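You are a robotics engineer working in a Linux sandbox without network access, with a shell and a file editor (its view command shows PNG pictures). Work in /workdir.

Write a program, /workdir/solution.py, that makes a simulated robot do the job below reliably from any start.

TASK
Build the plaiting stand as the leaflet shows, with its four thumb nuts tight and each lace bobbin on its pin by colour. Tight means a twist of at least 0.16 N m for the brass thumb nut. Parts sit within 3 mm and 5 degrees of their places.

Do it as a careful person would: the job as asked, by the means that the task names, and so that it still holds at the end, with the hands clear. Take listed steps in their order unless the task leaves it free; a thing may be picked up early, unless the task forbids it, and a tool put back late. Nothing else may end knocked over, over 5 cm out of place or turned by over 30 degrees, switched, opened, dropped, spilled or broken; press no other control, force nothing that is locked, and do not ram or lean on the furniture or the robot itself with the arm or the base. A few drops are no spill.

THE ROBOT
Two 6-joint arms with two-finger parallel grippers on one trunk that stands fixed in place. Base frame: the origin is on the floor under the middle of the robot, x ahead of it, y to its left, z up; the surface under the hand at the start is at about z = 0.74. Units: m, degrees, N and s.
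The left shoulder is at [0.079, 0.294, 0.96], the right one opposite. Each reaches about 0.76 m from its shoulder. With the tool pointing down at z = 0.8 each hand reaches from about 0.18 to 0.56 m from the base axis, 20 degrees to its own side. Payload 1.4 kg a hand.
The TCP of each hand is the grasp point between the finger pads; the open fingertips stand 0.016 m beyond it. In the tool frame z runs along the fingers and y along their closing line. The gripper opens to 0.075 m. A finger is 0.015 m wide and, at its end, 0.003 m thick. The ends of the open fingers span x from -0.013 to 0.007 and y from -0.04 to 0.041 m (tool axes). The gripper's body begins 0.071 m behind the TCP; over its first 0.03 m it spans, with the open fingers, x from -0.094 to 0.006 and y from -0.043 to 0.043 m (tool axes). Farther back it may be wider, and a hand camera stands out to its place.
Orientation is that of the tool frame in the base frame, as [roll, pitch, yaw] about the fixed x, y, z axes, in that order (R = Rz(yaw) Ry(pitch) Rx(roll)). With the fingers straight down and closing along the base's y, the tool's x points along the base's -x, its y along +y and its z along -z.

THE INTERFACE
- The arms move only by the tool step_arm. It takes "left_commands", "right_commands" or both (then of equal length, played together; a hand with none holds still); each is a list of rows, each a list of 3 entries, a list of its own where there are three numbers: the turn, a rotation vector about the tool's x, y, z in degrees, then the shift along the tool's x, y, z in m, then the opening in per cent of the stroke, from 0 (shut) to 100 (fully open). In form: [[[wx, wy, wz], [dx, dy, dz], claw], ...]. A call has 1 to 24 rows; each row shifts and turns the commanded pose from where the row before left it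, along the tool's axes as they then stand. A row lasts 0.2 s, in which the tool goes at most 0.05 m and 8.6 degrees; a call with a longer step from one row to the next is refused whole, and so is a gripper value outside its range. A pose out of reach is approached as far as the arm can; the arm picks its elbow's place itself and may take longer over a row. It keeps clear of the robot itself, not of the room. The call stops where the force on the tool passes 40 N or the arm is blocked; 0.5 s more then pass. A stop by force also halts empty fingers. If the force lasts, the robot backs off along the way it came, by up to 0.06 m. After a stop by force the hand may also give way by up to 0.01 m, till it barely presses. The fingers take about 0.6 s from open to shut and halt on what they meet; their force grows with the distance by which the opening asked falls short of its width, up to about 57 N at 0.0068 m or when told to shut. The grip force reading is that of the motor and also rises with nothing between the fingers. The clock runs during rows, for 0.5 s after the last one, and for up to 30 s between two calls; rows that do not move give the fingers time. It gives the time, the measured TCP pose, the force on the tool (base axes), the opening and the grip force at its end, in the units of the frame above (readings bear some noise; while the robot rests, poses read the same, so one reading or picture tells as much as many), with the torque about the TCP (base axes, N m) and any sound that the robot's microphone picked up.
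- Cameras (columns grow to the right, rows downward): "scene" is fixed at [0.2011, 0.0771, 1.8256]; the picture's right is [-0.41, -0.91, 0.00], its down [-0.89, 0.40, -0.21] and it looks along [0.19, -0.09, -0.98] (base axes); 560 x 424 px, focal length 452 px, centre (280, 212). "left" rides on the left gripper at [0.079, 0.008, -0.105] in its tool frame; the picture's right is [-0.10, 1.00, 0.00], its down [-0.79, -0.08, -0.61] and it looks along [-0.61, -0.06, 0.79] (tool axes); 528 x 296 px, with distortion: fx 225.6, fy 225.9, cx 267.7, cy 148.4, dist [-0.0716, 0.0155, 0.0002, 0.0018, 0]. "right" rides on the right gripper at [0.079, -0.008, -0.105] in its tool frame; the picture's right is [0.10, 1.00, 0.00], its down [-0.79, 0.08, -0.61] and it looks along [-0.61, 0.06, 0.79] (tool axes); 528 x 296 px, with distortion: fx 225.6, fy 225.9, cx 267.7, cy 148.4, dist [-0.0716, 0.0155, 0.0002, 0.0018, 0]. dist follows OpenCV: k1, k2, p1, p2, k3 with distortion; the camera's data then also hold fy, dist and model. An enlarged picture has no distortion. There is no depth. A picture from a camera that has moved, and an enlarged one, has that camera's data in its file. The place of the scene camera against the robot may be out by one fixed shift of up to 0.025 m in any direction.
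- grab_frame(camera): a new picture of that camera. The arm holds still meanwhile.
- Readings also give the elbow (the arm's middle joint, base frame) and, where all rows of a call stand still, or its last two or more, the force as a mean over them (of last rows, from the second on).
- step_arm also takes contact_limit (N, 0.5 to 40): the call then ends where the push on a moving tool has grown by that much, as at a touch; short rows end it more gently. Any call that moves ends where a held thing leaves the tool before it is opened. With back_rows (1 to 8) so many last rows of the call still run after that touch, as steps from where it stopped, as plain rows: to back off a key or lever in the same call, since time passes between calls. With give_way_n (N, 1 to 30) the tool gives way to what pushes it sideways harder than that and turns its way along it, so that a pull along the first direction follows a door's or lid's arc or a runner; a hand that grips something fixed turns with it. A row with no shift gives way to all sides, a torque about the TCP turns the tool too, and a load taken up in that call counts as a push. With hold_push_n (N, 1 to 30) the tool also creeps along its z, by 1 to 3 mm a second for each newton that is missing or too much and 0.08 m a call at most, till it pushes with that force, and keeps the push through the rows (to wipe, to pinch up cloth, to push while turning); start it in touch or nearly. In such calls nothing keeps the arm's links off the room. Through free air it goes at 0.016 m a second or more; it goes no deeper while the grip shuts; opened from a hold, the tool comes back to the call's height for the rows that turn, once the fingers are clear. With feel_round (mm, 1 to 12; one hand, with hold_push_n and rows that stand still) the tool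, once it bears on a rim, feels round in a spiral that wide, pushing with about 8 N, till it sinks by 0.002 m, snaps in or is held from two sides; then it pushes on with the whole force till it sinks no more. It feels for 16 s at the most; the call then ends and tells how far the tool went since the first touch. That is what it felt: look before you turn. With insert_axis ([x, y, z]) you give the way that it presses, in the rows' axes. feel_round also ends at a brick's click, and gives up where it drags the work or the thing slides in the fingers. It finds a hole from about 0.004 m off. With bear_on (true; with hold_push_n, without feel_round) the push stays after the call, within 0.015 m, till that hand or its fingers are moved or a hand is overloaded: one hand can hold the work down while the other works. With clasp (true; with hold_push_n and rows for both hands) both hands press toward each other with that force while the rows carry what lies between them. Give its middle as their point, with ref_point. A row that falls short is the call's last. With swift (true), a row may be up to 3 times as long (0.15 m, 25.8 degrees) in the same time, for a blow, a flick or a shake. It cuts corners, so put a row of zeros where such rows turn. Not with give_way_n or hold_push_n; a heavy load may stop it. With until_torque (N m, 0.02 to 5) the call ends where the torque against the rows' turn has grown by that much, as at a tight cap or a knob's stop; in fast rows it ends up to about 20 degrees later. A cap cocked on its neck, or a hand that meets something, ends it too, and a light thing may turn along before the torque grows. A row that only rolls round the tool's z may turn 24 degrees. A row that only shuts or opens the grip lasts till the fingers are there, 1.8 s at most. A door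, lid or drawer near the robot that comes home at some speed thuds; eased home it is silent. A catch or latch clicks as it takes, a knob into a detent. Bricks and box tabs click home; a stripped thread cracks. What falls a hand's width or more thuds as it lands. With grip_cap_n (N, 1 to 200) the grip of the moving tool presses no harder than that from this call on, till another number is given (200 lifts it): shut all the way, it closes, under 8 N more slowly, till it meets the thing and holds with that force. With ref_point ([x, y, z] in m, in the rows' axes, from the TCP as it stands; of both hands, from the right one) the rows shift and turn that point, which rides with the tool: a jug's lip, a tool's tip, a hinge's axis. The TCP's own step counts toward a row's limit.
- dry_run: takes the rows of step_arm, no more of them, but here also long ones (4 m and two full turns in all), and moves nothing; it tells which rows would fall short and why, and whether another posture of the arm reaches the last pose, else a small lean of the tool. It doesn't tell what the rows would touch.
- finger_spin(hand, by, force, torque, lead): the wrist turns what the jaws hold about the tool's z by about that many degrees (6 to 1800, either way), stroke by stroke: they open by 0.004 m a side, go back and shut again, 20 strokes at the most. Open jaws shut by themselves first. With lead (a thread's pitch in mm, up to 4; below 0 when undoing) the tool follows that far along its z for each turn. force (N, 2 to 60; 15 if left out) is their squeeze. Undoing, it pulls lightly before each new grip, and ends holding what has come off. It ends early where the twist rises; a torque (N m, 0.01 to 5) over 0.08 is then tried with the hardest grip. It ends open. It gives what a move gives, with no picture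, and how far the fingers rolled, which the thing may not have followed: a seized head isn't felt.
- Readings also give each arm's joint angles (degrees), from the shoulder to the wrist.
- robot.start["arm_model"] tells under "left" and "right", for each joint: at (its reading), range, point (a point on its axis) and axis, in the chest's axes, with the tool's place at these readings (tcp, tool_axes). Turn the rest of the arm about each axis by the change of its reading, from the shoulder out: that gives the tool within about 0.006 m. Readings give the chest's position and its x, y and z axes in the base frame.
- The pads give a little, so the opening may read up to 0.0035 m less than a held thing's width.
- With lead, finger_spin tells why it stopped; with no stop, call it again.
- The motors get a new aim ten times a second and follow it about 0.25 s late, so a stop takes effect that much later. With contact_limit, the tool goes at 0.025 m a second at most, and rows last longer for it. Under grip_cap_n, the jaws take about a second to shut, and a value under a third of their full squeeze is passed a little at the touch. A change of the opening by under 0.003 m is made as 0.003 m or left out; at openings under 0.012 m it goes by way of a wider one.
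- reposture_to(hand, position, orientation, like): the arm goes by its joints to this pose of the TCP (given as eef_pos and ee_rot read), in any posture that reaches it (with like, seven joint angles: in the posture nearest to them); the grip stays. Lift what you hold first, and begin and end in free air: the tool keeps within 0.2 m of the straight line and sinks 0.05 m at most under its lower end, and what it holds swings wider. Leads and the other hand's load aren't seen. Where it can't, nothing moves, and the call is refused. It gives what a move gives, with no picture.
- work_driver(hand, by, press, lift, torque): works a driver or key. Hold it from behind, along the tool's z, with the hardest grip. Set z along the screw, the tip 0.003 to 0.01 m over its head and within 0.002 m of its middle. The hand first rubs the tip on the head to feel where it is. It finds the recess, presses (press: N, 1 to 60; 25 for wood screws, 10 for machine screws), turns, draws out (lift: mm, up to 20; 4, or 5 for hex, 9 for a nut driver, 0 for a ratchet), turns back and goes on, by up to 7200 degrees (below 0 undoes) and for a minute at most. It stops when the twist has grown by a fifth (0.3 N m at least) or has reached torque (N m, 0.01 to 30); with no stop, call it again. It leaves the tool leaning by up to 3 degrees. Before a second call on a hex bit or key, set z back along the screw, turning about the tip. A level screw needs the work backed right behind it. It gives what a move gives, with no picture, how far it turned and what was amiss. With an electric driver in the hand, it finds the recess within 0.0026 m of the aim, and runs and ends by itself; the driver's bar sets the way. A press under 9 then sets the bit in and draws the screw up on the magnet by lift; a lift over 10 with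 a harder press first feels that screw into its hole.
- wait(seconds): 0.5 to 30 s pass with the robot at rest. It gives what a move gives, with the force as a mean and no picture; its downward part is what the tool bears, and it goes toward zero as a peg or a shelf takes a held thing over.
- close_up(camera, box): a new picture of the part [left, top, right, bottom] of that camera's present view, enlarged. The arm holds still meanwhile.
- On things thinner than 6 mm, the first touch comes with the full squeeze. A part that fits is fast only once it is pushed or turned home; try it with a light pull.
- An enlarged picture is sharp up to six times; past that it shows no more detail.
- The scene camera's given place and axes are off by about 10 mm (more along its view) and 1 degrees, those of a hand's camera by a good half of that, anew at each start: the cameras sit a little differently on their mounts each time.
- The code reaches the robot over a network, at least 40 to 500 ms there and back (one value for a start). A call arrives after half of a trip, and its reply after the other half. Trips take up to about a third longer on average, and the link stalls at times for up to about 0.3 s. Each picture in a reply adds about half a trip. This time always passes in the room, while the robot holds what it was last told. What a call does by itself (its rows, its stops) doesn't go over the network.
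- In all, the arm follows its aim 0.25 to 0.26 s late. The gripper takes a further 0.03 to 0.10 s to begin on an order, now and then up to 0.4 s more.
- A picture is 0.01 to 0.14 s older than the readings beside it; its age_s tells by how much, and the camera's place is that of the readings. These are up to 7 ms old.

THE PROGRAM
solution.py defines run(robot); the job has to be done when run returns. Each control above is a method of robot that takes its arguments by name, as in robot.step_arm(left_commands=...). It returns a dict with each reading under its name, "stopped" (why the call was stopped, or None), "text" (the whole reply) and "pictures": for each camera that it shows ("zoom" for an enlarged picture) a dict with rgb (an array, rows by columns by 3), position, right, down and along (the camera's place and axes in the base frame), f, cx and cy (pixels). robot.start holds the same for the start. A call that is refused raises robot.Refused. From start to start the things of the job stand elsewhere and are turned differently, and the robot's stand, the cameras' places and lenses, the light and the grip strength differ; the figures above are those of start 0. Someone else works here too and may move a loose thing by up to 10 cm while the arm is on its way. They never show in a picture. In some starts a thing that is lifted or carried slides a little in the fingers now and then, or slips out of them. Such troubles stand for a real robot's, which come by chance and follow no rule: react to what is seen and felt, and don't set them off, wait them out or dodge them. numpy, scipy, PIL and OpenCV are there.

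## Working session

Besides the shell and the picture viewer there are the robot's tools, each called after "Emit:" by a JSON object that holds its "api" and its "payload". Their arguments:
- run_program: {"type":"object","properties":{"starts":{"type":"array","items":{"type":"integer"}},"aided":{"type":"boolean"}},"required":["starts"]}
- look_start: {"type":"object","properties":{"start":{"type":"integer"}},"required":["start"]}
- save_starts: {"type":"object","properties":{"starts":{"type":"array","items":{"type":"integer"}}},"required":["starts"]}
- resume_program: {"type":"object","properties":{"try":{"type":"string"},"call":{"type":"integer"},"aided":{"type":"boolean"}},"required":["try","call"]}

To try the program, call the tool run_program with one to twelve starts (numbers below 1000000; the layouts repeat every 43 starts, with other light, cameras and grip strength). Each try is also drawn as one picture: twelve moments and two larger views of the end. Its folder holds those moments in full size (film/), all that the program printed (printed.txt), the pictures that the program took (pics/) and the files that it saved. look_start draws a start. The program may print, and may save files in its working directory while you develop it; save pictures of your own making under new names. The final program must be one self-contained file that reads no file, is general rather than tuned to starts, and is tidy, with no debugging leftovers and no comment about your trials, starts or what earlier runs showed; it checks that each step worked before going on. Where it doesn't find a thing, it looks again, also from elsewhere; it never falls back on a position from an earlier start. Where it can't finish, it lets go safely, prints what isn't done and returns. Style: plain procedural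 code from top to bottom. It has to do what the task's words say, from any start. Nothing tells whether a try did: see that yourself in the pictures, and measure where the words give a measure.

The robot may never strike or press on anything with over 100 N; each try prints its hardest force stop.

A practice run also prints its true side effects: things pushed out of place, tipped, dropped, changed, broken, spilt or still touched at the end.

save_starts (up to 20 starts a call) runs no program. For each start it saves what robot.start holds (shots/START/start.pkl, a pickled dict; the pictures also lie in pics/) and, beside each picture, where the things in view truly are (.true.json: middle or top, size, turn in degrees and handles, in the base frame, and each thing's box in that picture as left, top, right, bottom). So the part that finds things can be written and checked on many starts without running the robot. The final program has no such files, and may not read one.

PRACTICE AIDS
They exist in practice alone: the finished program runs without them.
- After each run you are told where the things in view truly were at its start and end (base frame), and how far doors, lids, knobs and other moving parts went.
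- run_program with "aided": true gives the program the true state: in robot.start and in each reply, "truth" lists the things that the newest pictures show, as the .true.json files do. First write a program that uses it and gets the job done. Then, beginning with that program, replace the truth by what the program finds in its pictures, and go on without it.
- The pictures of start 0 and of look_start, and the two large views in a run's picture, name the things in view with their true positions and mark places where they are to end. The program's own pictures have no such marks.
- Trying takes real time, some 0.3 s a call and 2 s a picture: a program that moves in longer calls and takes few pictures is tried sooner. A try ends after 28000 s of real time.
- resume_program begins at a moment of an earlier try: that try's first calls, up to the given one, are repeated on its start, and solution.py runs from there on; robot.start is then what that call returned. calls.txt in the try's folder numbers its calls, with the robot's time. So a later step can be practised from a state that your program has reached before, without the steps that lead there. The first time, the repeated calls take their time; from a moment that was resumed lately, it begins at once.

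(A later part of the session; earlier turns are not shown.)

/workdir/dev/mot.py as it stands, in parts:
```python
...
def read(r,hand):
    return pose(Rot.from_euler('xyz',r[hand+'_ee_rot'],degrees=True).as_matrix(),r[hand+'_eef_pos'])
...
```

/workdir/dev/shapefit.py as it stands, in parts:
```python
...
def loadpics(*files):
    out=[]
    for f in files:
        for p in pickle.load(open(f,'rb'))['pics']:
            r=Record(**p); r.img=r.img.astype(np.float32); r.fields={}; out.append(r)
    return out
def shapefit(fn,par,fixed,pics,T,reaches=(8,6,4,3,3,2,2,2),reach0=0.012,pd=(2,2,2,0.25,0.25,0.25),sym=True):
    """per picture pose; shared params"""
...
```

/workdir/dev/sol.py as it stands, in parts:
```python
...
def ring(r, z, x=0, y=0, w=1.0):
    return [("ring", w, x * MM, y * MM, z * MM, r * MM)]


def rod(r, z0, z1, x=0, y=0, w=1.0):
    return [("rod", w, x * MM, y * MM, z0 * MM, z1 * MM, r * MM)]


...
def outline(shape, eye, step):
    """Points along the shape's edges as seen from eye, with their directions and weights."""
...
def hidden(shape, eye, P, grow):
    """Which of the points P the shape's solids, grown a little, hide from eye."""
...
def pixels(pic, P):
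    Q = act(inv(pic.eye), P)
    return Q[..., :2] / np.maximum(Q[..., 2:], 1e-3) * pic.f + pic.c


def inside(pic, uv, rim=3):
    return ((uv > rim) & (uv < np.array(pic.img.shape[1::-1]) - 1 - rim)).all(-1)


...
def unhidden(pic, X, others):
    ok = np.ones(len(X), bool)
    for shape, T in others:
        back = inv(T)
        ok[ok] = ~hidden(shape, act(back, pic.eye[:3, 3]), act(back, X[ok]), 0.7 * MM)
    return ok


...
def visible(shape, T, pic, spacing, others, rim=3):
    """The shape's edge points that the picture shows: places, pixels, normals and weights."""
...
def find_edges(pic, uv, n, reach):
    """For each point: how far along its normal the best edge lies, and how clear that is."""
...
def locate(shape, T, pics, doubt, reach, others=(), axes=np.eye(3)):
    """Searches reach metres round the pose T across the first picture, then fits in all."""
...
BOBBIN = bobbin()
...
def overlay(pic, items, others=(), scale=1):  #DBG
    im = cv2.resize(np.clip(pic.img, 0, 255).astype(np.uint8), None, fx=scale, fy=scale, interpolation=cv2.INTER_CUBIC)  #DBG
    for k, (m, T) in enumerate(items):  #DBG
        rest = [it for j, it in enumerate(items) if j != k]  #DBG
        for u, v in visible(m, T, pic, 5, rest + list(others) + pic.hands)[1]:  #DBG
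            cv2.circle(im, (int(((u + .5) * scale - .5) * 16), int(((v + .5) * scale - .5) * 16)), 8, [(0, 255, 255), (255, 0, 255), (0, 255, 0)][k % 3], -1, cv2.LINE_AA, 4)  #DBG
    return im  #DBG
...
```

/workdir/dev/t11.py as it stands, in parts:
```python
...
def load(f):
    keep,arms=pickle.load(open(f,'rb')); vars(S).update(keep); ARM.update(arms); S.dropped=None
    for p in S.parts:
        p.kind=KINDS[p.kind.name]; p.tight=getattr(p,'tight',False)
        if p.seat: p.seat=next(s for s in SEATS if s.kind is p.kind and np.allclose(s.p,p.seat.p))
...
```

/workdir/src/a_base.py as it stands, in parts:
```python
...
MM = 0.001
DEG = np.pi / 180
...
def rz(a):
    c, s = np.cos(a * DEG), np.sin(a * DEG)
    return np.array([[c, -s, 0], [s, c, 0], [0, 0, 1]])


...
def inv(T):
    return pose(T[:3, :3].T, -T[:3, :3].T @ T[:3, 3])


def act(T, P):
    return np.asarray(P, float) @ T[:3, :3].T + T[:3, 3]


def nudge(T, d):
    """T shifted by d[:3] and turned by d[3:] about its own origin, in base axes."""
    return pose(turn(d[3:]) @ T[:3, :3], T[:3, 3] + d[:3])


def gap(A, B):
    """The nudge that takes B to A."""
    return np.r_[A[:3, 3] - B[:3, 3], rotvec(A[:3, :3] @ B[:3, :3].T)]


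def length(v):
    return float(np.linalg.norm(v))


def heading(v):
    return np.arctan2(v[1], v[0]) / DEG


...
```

View /workdir/runs/034_start17/film.png

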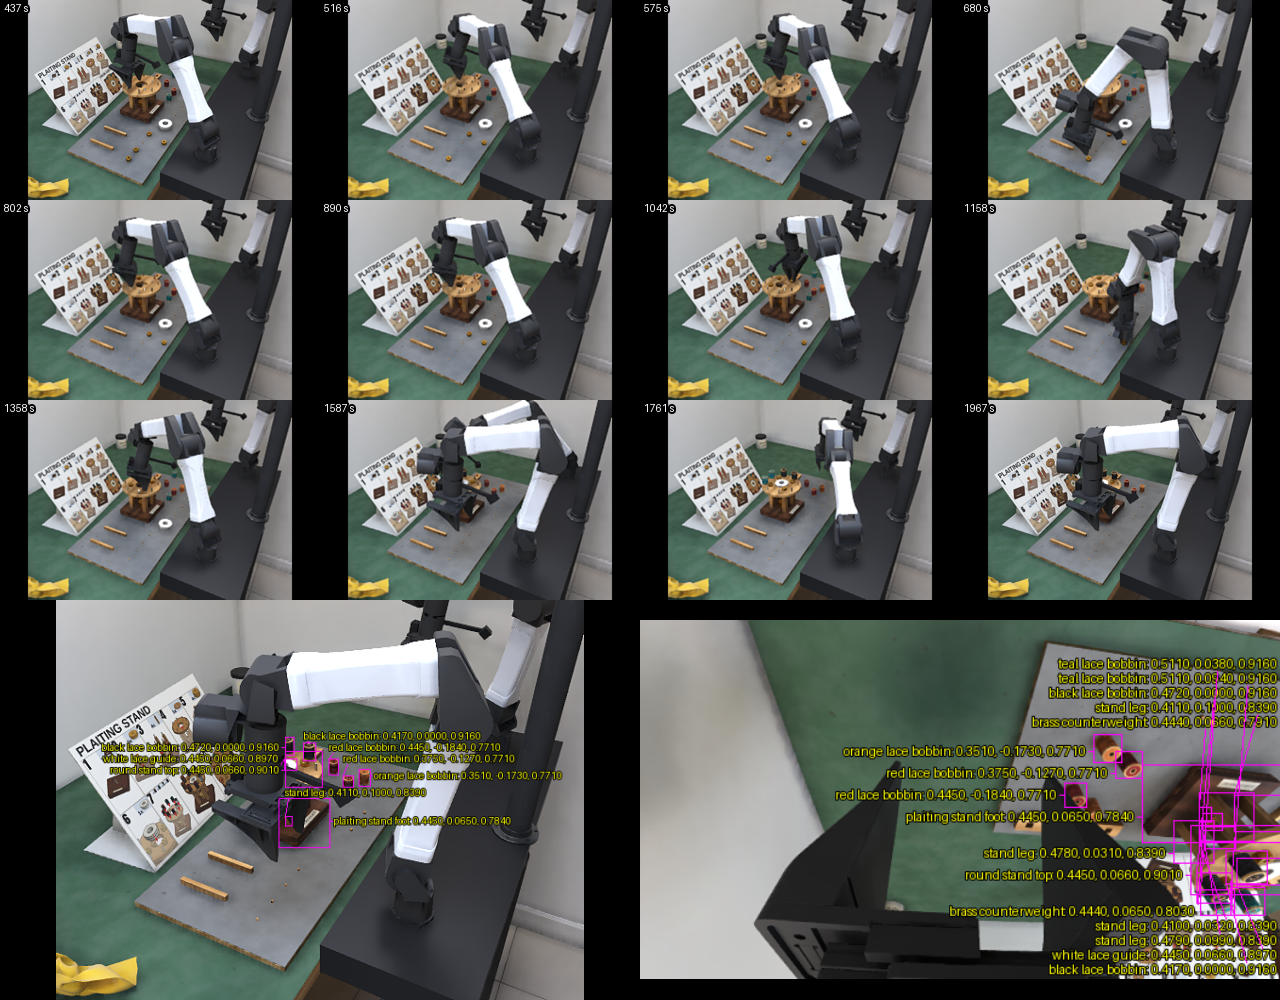

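```bash
cd /workdir; ls runs/034_start17/dbg/*.pkl | grep -n "inspect_bobbin\|hold\|placed" | tr '\n' ' ' | sed 's#runs/034_start17/dbg/##g'; cat > dev/crops.py <<'E'
from shapefit import *
def crops(out,files,cols=5,size=400,zoom=None,shape=None,both=True):
    ims=[]
    for f in files:
        d=pickle.load(open(f,'rb')); pic=loadpics(f)[-1]; sh,T=d['items'][0]; sh=shape or sh
        X,uv,_,_=visible(sh,T,pic,4,[],-999); ext=np.ptp(uv,axis=0).max()*1.35; c=(uv.max(0)+uv.min(0))/2; s=size/ext
        a=overlay(pic,[(sh,T)],d['others'],scale=s); b=overlay(pic,[],scale=s)
        cr=lambda a:cv2.getRectSubPix(a,(size,size),tuple(map(float,(c+.5)*s)))
        ims.append(np.vstack([cr(b),cr(a)]) if both else cr(a))
    while len(ims)%cols: ims.append(0*ims[0])
    cv2.imwrite(out,np.vstack([np.hstack(ims[i:i+cols]) for i in range(0,len(ims),cols)])[...,::-1])
if __name__=='__main__': crops(sys.argv[1],sys.argv[3:],int(sys.argv[2]))
E
```

```text
3:003_hold.pkl 5:005_hold.pkl 7:007_placed.pkl 15:015_placed.pkl 18:018_hold.pkl 20:020_hold.pkl 22:022_placed.pkl 30:030_placed.pkl 33:033_hold.pkl 35:035_hold.pkl 37:037_placed.pkl 45:045_placed.pkl 48:048_hold.pkl 50:050_hold.pkl 52:052_placed.pkl 60:060_placed.pkl 63:063_hold.pkl 65:065_placed.pkl 66:066_inspect_bobbin.pkl 68:068_hold.pkl 70:070_placed.pkl 71:071_inspect_bobbin.pkl 72:072_inspect_bobbin.pkl 74:074_hold.pkl 76:076_hold.pkl 78:078_placed.pkl 79:079_inspect_bobbin.pkl 81:081_hold.pkl 83:083_hold.pkl 85:085_hold.pkl 87:087_hold.pkl 89:089_hold.pkl 91:091_hold.pkl 93:093_hold.pkl 95:095_hold.pkl 97:097_hold.pkl 99:099_hold.pkl 101:101_hold.pkl 103:103_hold.pkl 105:105_hold.pkl 107:107_hold.pkl 109:109_hold.pkl 111:111_hold.pkl 113:113_hold.pkl 115:115_hold.pkl 117:117_hold.pkl 119:119_hold.pkl 121:121_hold.pkl 123:123_placed.pkl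 124:124_inspect_bobbin.pkl 126:126_hold.pkl 129:129_hold.pkl 131:131_placed.pkl 132:132_inspect_bobbin.pkl 135:135_inspect_bobbin.pkl 138:138_inspect_bobbin.pkl 141:141_inspect_bobbin.pkl 144:144_inspect_bobbin.pkl 147:147_inspect_bobbin.pkl 150:150_inspect_bobbin.pkl 153:153_inspect_bobbin.pkl 
```

```bash
cd /workdir/dev; d=../runs/034_start17/dbg; python3 crops.py /tmp/a.png 5 $d/066_inspect_bobbin.pkl $d/132_inspect_bobbin.pkl $d/068_hold.pkl $d/074_hold.pkl $d/085_hold.pkl && echo ok
```

```text
ok
```

View /tmp/a.png

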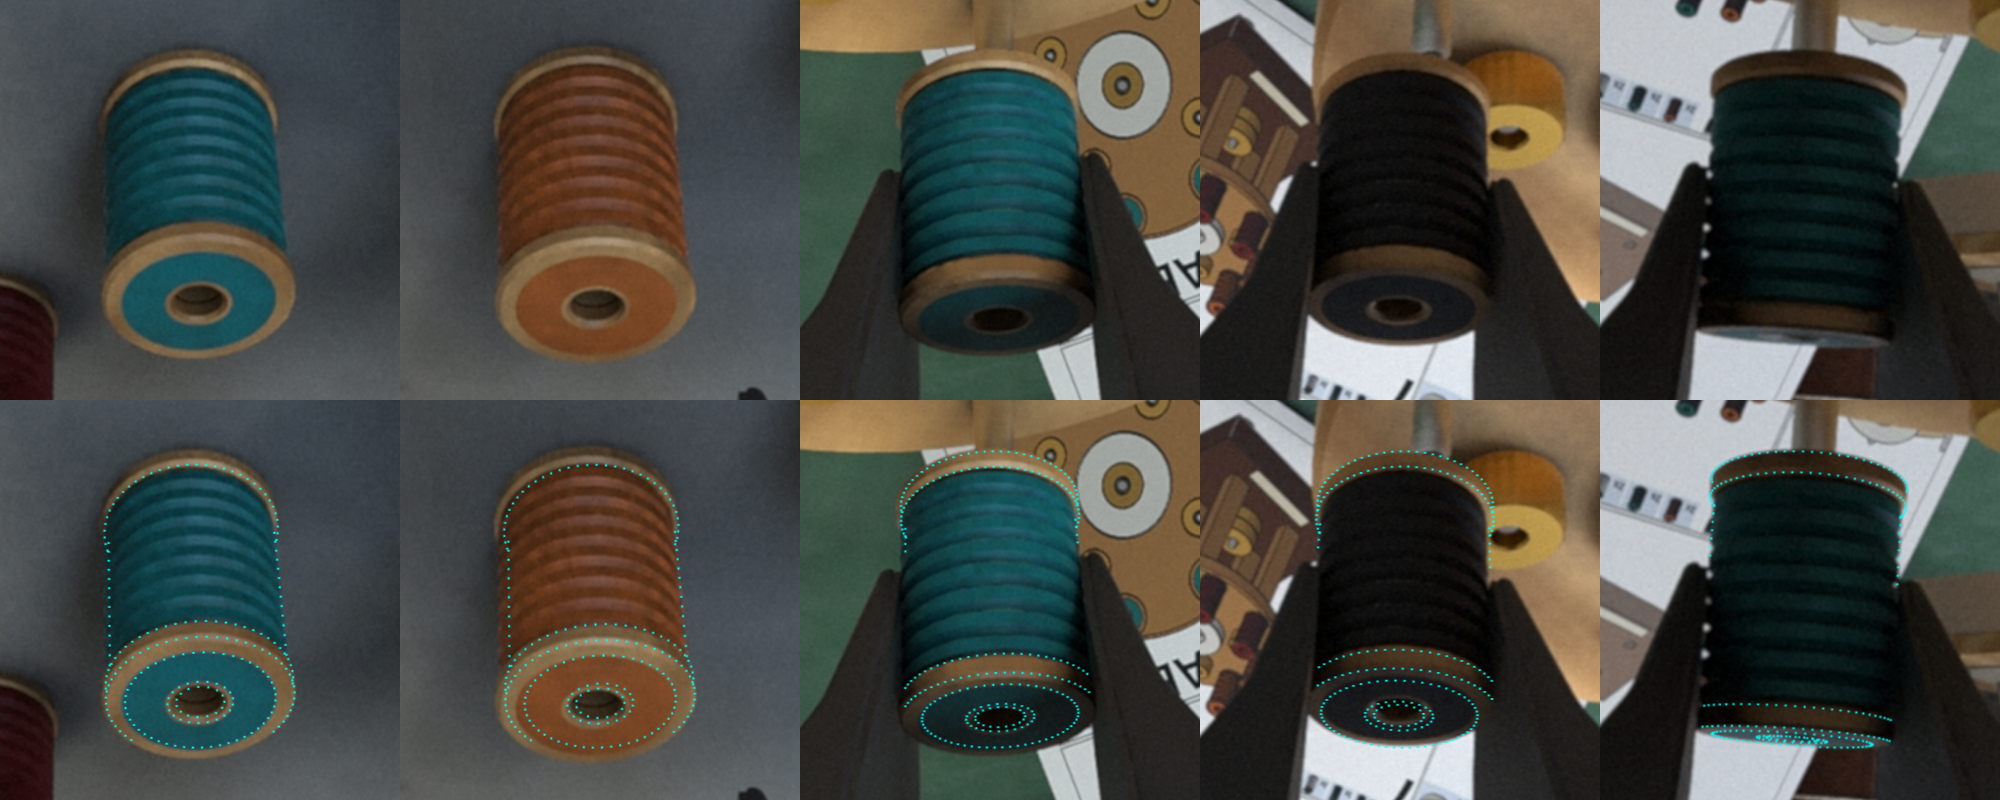

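```bash
cd /workdir; cat > dev/t12.py <<'E'
from shapefit import *
def bob(r,rt,bev,fl,half,lab,inner,hole,thread):
    s=rod(thread,fl-half,half-fl,w=.5)
    for end in (1,-1):
        s+=rod(r,*sorted(((half-fl)*end,(half-bev)*end)),w=0)+rod(rt,*sorted((0,half*end)),w=0)
        s+=ring(r,(half-bev)*end,w=.5)+ring(rt,half*end,w=.5)+ring(r,(half-fl)*end,w=.5)+ring(lab,half*end)+ring(inner,half*end)+ring(hole,half*end)
    return s
d='runs/034_start17/dbg/'
ims=[]
for f in ('066_inspect_bobbin','132_inspect_bobbin','135_inspect_bobbin','072_inspect_bobbin','079_inspect_bobbin','124_inspect_bobbin','068_hold','074_hold','085_hold'):
    f=d+f+'.pkl'; D=pickle.load(open(f,'rb')); pic=loadpics(f)[-1]; T=D['items'][0][1]
    par,Ts=shapefit(bob,dict(r=13,rt=12.4,bev=.7,fl=3,half=17,lab=10.3,inner=4.5,hole=3.4,thread=12.3),['half'],[pic],T,reach0=0.003,pd=(5,5,5,.5,.5,.25))
    print('   ',(gap(Ts[0],T)/np.repeat([MM,DEG],3)).round(1))
    a=overlay(pic,[(bob(**par),Ts[0])],scale=3); u,v=(pixels(pic,Ts[0][:3,3])*3).astype(int)
    ims.append(cv2.getRectSubPix(a,(480,640),(float(u),float(v))))
cv2.imwrite('/tmp/a.png',np.hstack([ims[i] for i in (0,1,6,8)])[...,::-1])
E
python3 dev/t12.py | sed 's/np.float64//g' | grep -v ^mean
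```

```text
{'r': (13.69), 'rt': (13.11), 'bev': (0.73), 'fl': (2.59), 'half': 17, 'lab': (10.96), 'inner': (4.78), 'hole': (3.95), 'thread': (12.55)} [0.85]
    [ 2.7 -3.4 -3.2 -0.3  0.   0. ]
{'r': (13.7), 'rt': (13.08), 'bev': (0.76), 'fl': (2.58), 'half': 17, 'lab': (11.01), 'inner': (3.96), 'hole': (3.96), 'thread': (13.11)} [0.82]
    [-0.2 -1.1  0.1 -0.6 -0.   0. ]
{'r': (13.69), 'rt': (13.11), 'bev': (0.76), 'fl': (2.61), 'half': 17, 'lab': (11.0), 'inner': (3.9), 'hole': (3.9), 'thread': (12.74)} [0.79]
    [ 0.9 -2.6 -1.6 -0.4  0.1  0. ]
{'r': (13.89), 'rt': (13.48), 'bev': (0.61), 'fl': (2.52), 'half': 17, 'lab': (11.02), 'inner': (4.89), 'hole': (3.64), 'thread': (12.6)} [0.84]
    [10.2  0.9 -8.3 -0.5  0.5 -0. ]
{'r': (12.87), 'rt': (12.86), 'bev': (0.86), 'fl': (2.86), 'half': 17, 'lab': (10.52), 'inner': (4.66), 'hole': (3.55), 'thread': (12.45)} [0.7]
    [ 2.8  0.1 -1.3 -0.4  0.5 -0. ]
{'r': (13.08), 'rt': (12.5), 'bev': (0.63), 'fl': (2.45), 'half': 17, 'lab': (10.37), 'inner': (4.62), 'hole': (3.45), 'thread': (12.21)} [0.82]
    [-0.6  4.1 -2.1  0.2  0.3 -0. ]
{'r': (12.34), 'rt': (12.35), 'bev': (0.03), 'fl': (3.06), 'half': 17, 'lab': (10.42), 'inner': (3.66), 'hole': (3.66), 'thread': (12.38)} [0.84]
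    [-2.4  1.4  1.6 -0.3 -0.2 -0. ]
{'r': (12.4), 'rt': (12.44), 'bev': (0.03), 'fl': (3.11), 'half': 17, 'lab': (10.42), 'inner': (4.55), 'hole': (3.39), 'thread': (12.35)} [0.77]
    [ 1.8  1.8 -2.2 -0.6  0.1 -0. ]
{'r': (12.63), 'rt': (12.71), 'bev': (-0.02), 'fl': (2.98), 'half': 17, 'lab': (12.71), 'inner': (3.89), 'hole': (3.55), 'thread': (12.39)} [0.83]
    [ 0.8  0.9 -0.4 -0.1 -0.1 -0. ]
```

```bash
cd /workdir; cat > dev/t13.py <<'E'
from shapefit import *
import glob
def bob(r=12.95,rt=12.4,bev=.55,fl=3,half=17,lab=10.4,inner=4.55,hole=3.55,thread=12.3,w1=.6,w2=.4,w3=.3):
    s=rod(thread,fl-half,half-fl,w=.5)+rod(rt,-half,half,w=0)
    for end in (1,-1):
        s+=rod(r,*sorted(((half-fl)*end,(half-bev)*end)),w=0)
        s+=ring(r,(half-bev)*end,w=w1)+ring(r,(half-fl)*end,w=w2)+ring(lab,half*end)+ring(inner,half*end)+ring(hole,half*end,w=w3)
    return s
d='runs/034_start17/dbg/'
fs=[d+f+'.pkl' for f in ('066_inspect_bobbin','132_inspect_bobbin','135_inspect_bobbin','071_inspect_bobbin','072_inspect_bobbin','079_inspect_bobbin','124_inspect_bobbin','068_hold','074_hold','085_hold','126_hold','070_placed','078_placed','123_placed','131_placed')]
data=[(pickle.load(open(f,'rb')),loadpics(f)[-1]) for f in fs]
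def test(name,shape,out=None):
    sh=[];dd=[];ims=[]
    for D,pic in data:
        T=D['items'][0][1]; X,s=locate(shape,T,[pic],[5,5,5,.5,.5,.5],0.003,D['others'])
        ray=T[:3,3]-pic.eye[:3,3]; sh.append(s); dd.append(gap(X,T)[:3]@ray/length(ray)/MM)
        a=overlay(pic,[(shape,X)],D['others'],scale=3); u,v=(pixels(pic,X[:3,3])*3).astype(int); ims.append(cv2.getRectSubPix(a,(480,600),(float(u),float(v))))
    print(name,np.round(sh,2),round(np.mean(sh),3)); print('      ',np.round(dd,1))
    if out: cv2.imwrite(out,np.hstack([ims[i] for i in (0,1,7,9)])[...,::-1])
test('old',BOBBIN)
test('new',bob(),'/tmp/a.png')
for k,vs in dict(r=(12.7,13.2),bev=(.3,.9),fl=(2.7,3.3),lab=(10.2,10.6),inner=(4.4,4.7),hole=(3.3,3.8),thread=(12.1,12.5)).items():
    for v in vs: test(f'{k}={v}',bob(**{k:v}))
E
python3 dev/t13.py
```

```text
old [0.65 0.48 0.55 0.86 0.83 0.77 0.77 0.6  0.62 0.56 0.63 0.75 0.81 0.79 0.82] 0.698
       [-1.8 -2.4 -2.   0.8  1.7  0.6  2.4 -2.8  2.8 -0.2  1.5 -1.3  0.8  0.5  0.4]
new [0.76 0.51 0.6  0.89 0.79 0.79 0.78 0.66 0.6  0.52 0.62 0.75 0.79 0.79 0.82] 0.712
       [-2.4 -2.6 -2.9  1.7  2.5  0.8  2.5 -2.9  2.6 -0.4  1.7  0.8  1.  -0.1  0.8]
r=12.7 [0.73 0.49 0.61 0.84 0.75 0.75 0.76 0.59 0.6  0.52 0.65 0.74 0.8  0.79 0.84] 0.696
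       [-2.5 -1.2 -3.8  1.3  2.4  0.2  1.7 -2.2  2.  -0.8  1.8  0.6  0.8 -0.7  0.3]
r=13.2 [0.75 0.5  0.58 0.85 0.82 0.77 0.76 0.66 0.61 0.49 0.61 0.73 0.78 0.77 0.79] 0.698
       [-1.6 -1.8 -1.7  2.6  3.9  1.4  3.1 -2.4  3.2 -0.   1.8 -0.2  1.6  0.   1.3]
bev=0.3 [0.71 0.51 0.61 0.84 0.76 0.73 0.75 0.65 0.61 0.59 0.65 0.73 0.8  0.78 0.8 ] 0.702
       [-1.5 -3.6 -2.6  1.7  2.2  1.2  2.6 -2.2  3.4  0.1  2.9  0.3  1.2  1.2  0.9]
bev=0.9 [0.74 0.5  0.6  0.87 0.77 0.77 0.77 0.6  0.54 0.48 0.66 0.75 0.77 0.8  0.81] 0.695
       [-2.  -1.9 -2.3  1.9  3.1  0.9  2.6 -1.6 -0.1  0.5  1.5  0.9  1.3  1.   0.9]
fl=2.7 [0.82 0.52 0.69 0.92 0.88 0.84 0.84 0.69 0.65 0.52 0.64 0.75 0.79 0.78 0.8 ] 0.74
       [-2.7 -2.6 -4.2  1.8  3.1  0.7  3.2 -3.   2.5 -1.5  2.6  0.7  0.9 -0.8  1. ]
fl=3.3 [0.75 0.52 0.66 0.87 0.79 0.8  0.75 0.66 0.49 0.55 0.62 0.75 0.79 0.79 0.82] 0.707
       [-2.3 -2.6 -3.8  1.6  3.   0.7  2.  -2.8  0.9 -1.2  3.   0.6  1.1  0.   0.6]
lab=10.2 [0.7  0.5  0.51 0.86 0.83 0.79 0.8  0.55 0.58 0.52 0.62 0.72 0.78 0.77 0.81] 0.69
       [-2.7  0.8 -2.8  0.3  1.6  0.3  2.1 -2.9  2.3 -0.4  1.6 -1.   0.4 -0.4  0.3]
lab=10.6 [0.74 0.58 0.66 0.79 0.68 0.73 0.7  0.62 0.52 0.51 0.6  0.76 0.77 0.78 0.82] 0.684
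       [-0.6 -4.  -2.6  2.   2.9  1.   2.6 -1.3  1.  -0.3  2.   0.9  1.4  0.2  1. ]
inner=4.4 [0.75 0.51 0.58 0.86 0.78 0.78 0.77 0.66 0.6  0.52 0.62 0.76 0.77 0.78 0.81] 0.704
       [-2.5 -2.6 -2.9  1.6  2.3  0.7  2.5 -3.   2.4 -0.4  1.7  0.2  1.  -0.2  0.7]
inner=4.7 [0.76 0.49 0.61 0.88 0.83 0.78 0.78 0.64 0.59 0.51 0.61 0.75 0.8  0.79 0.82] 0.71
       [-2.3 -3.4 -2.8  1.8  3.1  0.8  2.6 -2.9  2.7 -0.3  1.7  0.2  1.1 -0.1  0.9]
hole=3.3 [0.75 0.5  0.6  0.89 0.8  0.79 0.79 0.65 0.61 0.52 0.62 0.74 0.8  0.79 0.82] 0.711
       [-2.4 -2.6 -2.9  1.7  2.5  0.8  2.5 -3.   2.7 -0.4  1.8  0.2  1.  -0.1  0.8]
hole=3.8 [0.77 0.51 0.6  0.88 0.79 0.79 0.78 0.65 0.6  0.52 0.62 0.75 0.78 0.79 0.82] 0.71
       [-2.4 -2.6 -3.   1.7  2.8  0.8  2.5 -2.9  2.6 -0.4  1.8 -0.1  1.  -0.1  0.7]
thread=12.1 [0.77 0.55 0.59 0.89 0.8  0.79 0.81 0.65 0.6  0.5  0.62 0.75 0.79 0.76 0.83] 0.714
       [-2.3 -2.6 -2.8  1.8  2.9  0.9  2.5 -2.9  2.6 -0.3  1.3  0.6  1.2 -0.1  1. ]
thread=12.5 [0.76 0.54 0.64 0.89 0.84 0.79 0.77 0.65 0.6  0.51 0.62 0.76 0.8  0.82 0.82] 0.719
       [-2.3 -2.7 -3.3  2.   3.2  1.2  2.6 -2.8  2.7 -0.3  1.4  0.5  1.4  1.4  1. ]
```

```bash
cd /workdir; cat > dev/t14.py <<'E'
exec(open('dev/t13.py').read().split("test('old'")[0])
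shape=bob(fl=2.7); ims=[]
for f,(D,pic) in zip(fs,data):
    T=D['items'][0][1]; X,s=locate(shape,T,[pic],[8,8,8,6,6,.5],0.003,D['others'])
    ray=T[:3,3]-pic.eye[:3,3]; R=rz(heading(ray)); g=gap(X,T)
    print(f[-22:],pic.hand,round(s,2),round(g[:3]@ray/length(ray)/MM,1),(g[3:]@R/DEG).round(1),round(pic.f),round(length(ray)/MM),round(np.arccos(-ray[2]/length(ray))/DEG))
    a=overlay(pic,[(shape,X)],D['others'],scale=3); u,v=(pixels(pic,X[:3,3])*3).astype(int); ims.append(cv2.getRectSubPix(a,(480,600),(float(u),float(v))))
cv2.imwrite('/tmp/a.png',np.hstack([ims[i] for i in (0,1,7,9)])[...,::-1])
E
python3 dev/t14.py
```

```text
066_inspect_bobbin.pkl left 0.81 -0.5 [ 0.  -1.5  0. ] 653 170 47
132_inspect_bobbin.pkl left 0.72 -4.8 [ 0.1 -2.  -0. ] 661 172 49
135_inspect_bobbin.pkl left 0.73 -2.8 [ 0.1 -1.7 -0. ] 653 174 47
071_inspect_bobbin.pkl right 0.92 1.6 [-0.1  0.4 -0. ] 629 165 47
072_inspect_bobbin.pkl right 0.91 2.9 [-0.5  0.6 -0. ] 627 162 47
079_inspect_bobbin.pkl right 0.84 0.7 [-0.1  0.4  0. ] 558 152 62
124_inspect_bobbin.pkl right 0.86 3.4 [ 0.4  0.1 -0. ] 568 153 57
art17/dbg/068_hold.pkl left 0.64 -1.2 [ 0.3 -1.4  0. ] 672 146 59
art17/dbg/074_hold.pkl right 0.6 0.7 [-0.3 -1.2 -0. ] 632 139 58
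art17/dbg/085_hold.pkl right 0.56 -1.9 [-0.   0.9 -0. ] 628 138 79
art17/dbg/126_hold.pkl right 0.68 2.9 [ 0.3 -0.8  0. ] 632 139 72
t17/dbg/070_placed.pkl left 0.78 1.1 [-0.2 -1.5 -0. ] 296 168 48
t17/dbg/078_placed.pkl right 0.81 1.9 [ 0.  -0.7 -0. ] 285 167 45
t17/dbg/123_placed.pkl right 0.79 -1.1 [0.3 0.1 0. ] 252 150 65
t17/dbg/131_placed.pkl right 0.83 1.9 [-0.  -0.8  0. ] 272 159 59
```

View /tmp/a.png

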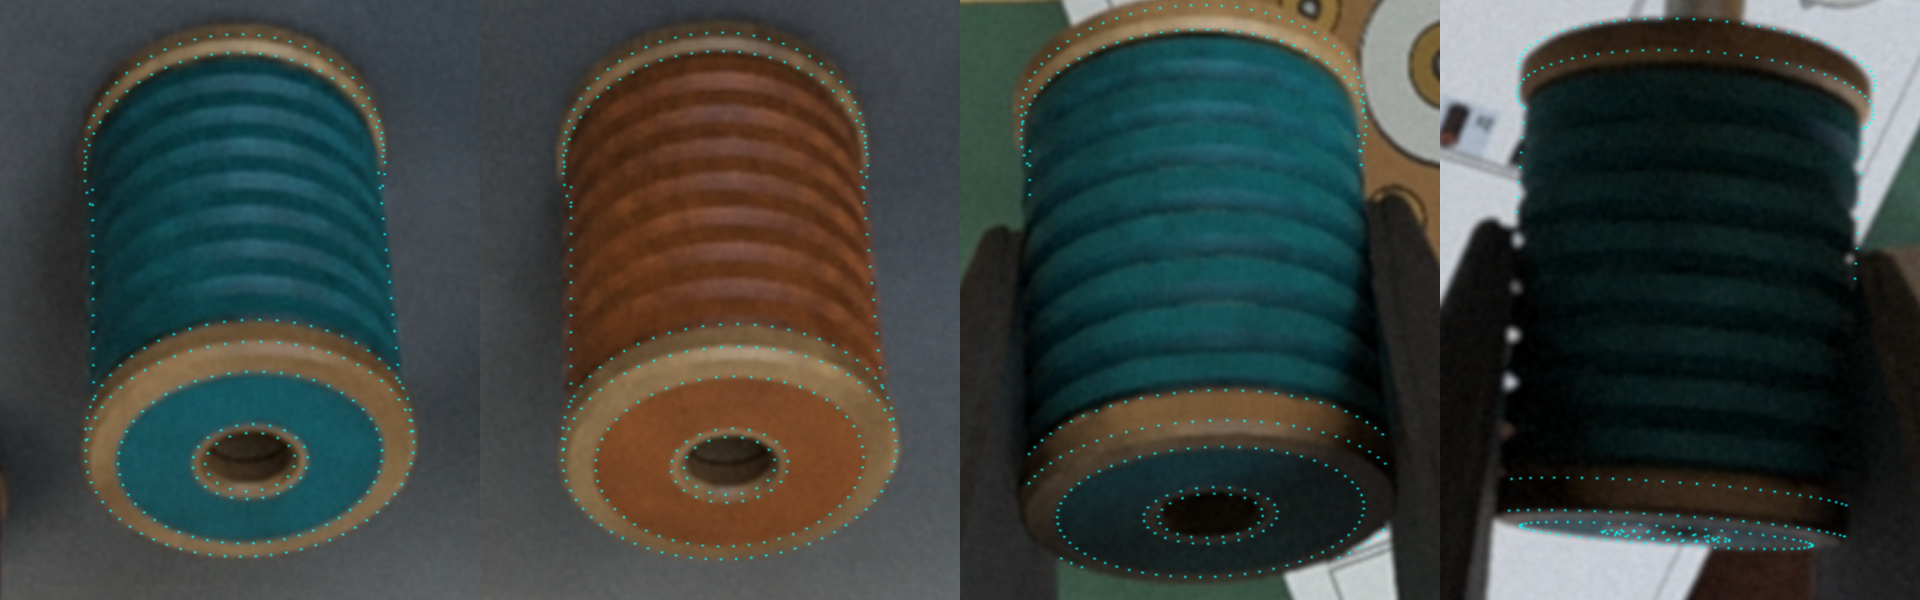

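```bash
cd /workdir; python3 - <<'E'
s=open('dev/shapefit.py').read()
s+='''
def jointfit(fn,par,fixed,data,reaches=(5,4,3,3,2,2,2),pd=(6,6,6,.7,.7,.1)):
    par=dict(par); names=[k for k in par if k not in fixed]; n=len(names)
    T0=[D['items'][0][1] for D,_ in data]; pics=[p for _,p in data]
    Ts=[locate(fn(**par),T,[p],pd,0.003)[0] for T,p in zip(T0,pics)]
    for reach in reaches:
        N=n+6*len(pics); H=np.zeros((N,N)); b=np.zeros(N); ssq=[]
        for i,(pic,t) in enumerate(zip(pics,Ts)):
            eye=act(inv(t),pic.eye[:3,3]); step=3*length(eye)/pic.f
            sh=fn(**par); P,D,W=outline(sh,eye,step); X=act(t,P); uv=pixels(pic,X)
            ok=inside(pic,uv)&~hidden(sh,eye,P,-0.15*MM)&unhidden(pic,X,pic.hands)
            tt=pixels(pic,X+1e-4*D@t[:3,:3].T)-uv; nn=np.column_stack([-tt[:,1],tt[:,0]]); nn/=np.linalg.norm(nn,axis=1)[:,None]+1e-9
            J=np.zeros((len(P),N))
            for j,k in enumerate(names):
                P2=outline(fn(**{**par,k:par[k]+1e-5}),eye,step)[0]
                if len(P2)==len(P): J[:,j]=((pixels(pic,act(t,P2))-uv)*nn).sum(1)/1e-5
            for j in range(6):
                d=np.zeros(6); d[j]=1e-6; J[:,n+6*i+j]=((pixels(pic,act(nudge(t,d),P))-uv)*nn).sum(1)/1e-6*(MM if j<3 else DEG)
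            off,clear=find_edges(pic,uv[ok],nn[ok],reach); J=J[ok]
            w=W[ok]*clear/(1+(off/max(reach/2,1))**2)**2/max(reach/2,1)**2/8
            H+=J.T@(J*w[:,None]); b+=J.T@(w*off); ssq.append(round(float((W[ok]*clear*np.exp(-.5*off**2)).sum()/W[ok].sum()),2))
            s=slice(n+6*i,n+6*i+6); tr=np.array(pd,float)**-2; H[s,s]+=np.diag(tr); b[s]+=tr*gap(T0[i],t)/np.repeat([MM,DEG],3)
        H[:n,:n]+=np.eye(n)*0.3; d=np.linalg.solve(H,b)
        for j,k in enumerate(names): par[k]+=d[j]
        Ts=[nudge(t,d[n+6*i:n+6*i+6]*np.repeat([MM,DEG],3)) for i,t in enumerate(Ts)]
    print({k:round(float(v),2) for k,v in par.items()}); print(ssq,round(np.mean(ssq),3))
    print('depth',[round(float(gap(X,T)[:3]@(T[:3,3]-p.eye[:3,3])/length(T[:3,3]-p.eye[:3,3])/MM),1) for X,T,p in zip(Ts,T0,pics)])
    print('pitch',[round(float((gap(X,T)[3:]@rz(heading(T[:3,3]-p.eye[:3,3])))[1]/DEG),1) for X,T,p in zip(Ts,T0,pics)])
    return par,Ts
'''
open('dev/shapefit.py','w').write(s)
E
cat > dev/t15.py <<'E'
exec(open('dev/t13.py').read().split("def test(")[0])
def bob(r,rt,zu,zb,zt,half,lab,inner,hole,thread):
    s=rod(thread,-14,14,w=.5)+rod(12.4,-half,half,w=0)+rod(12.8,14.3,16.3,w=0)+rod(12.8,-16.3,-14.3,w=0)
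    s+=ring(r,zu)+ring(r,zb,w=.5)+ring(12.4,zt)+ring(rt,half,w=.4)
    for end in (1,-1): s+=ring(lab,half*end)+ring(inner,half*end)+ring(hole,half*end,w=.3)
    return s
par,Ts=jointfit(bob,dict(r=13,rt=12.5,zu=14.3,zb=-16.8,zt=-13.3,half=17,lab=10.4,inner=4.55,hole=3.55,thread=12.3),['half','r'],data)
ims=[]
for (D,pic),X in zip(data,Ts):
    a=overlay(pic,[(bob(**par),X)],D['others'],scale=3); u,v=(pixels(pic,X[:3,3])*3).astype(int); ims.append(cv2.getRectSubPix(a,(400,620),(float(u),float(v))))
cv2.imwrite('/tmp/a.png',np.hstack([ims[i] for i in (0,1,4,7,9)])[...,::-1])
E
python3 dev/t15.py
```

```text
{'r': 13.0, 'rt': 12.54, 'zu': 14.28, 'zb': -16.79, 'zt': -14.2, 'half': 17.0, 'lab': 10.49, 'inner': 4.6, 'hole': 3.65, 'thread': 12.49}
[0.86, 0.81, 0.79, 0.86, 0.84, 0.82, 0.86, 0.83, 0.78, 0.68, 0.76, 0.73, 0.75, 0.76, 0.77] 0.793
depth [-1.4, -6.2, -3.9, 3.4, 5.0, 2.1, 5.7, -2.2, 4.2, 1.5, 5.1, 0.8, 1.8, 0.6, 1.0]
pitch [-0.1, -0.5, -0.3, 0.3, 0.4, 0.4, -0.1, -0.3, 0.2, -0.5, -0.4, 0.0, 0.0, 0.0, -0.1]
```

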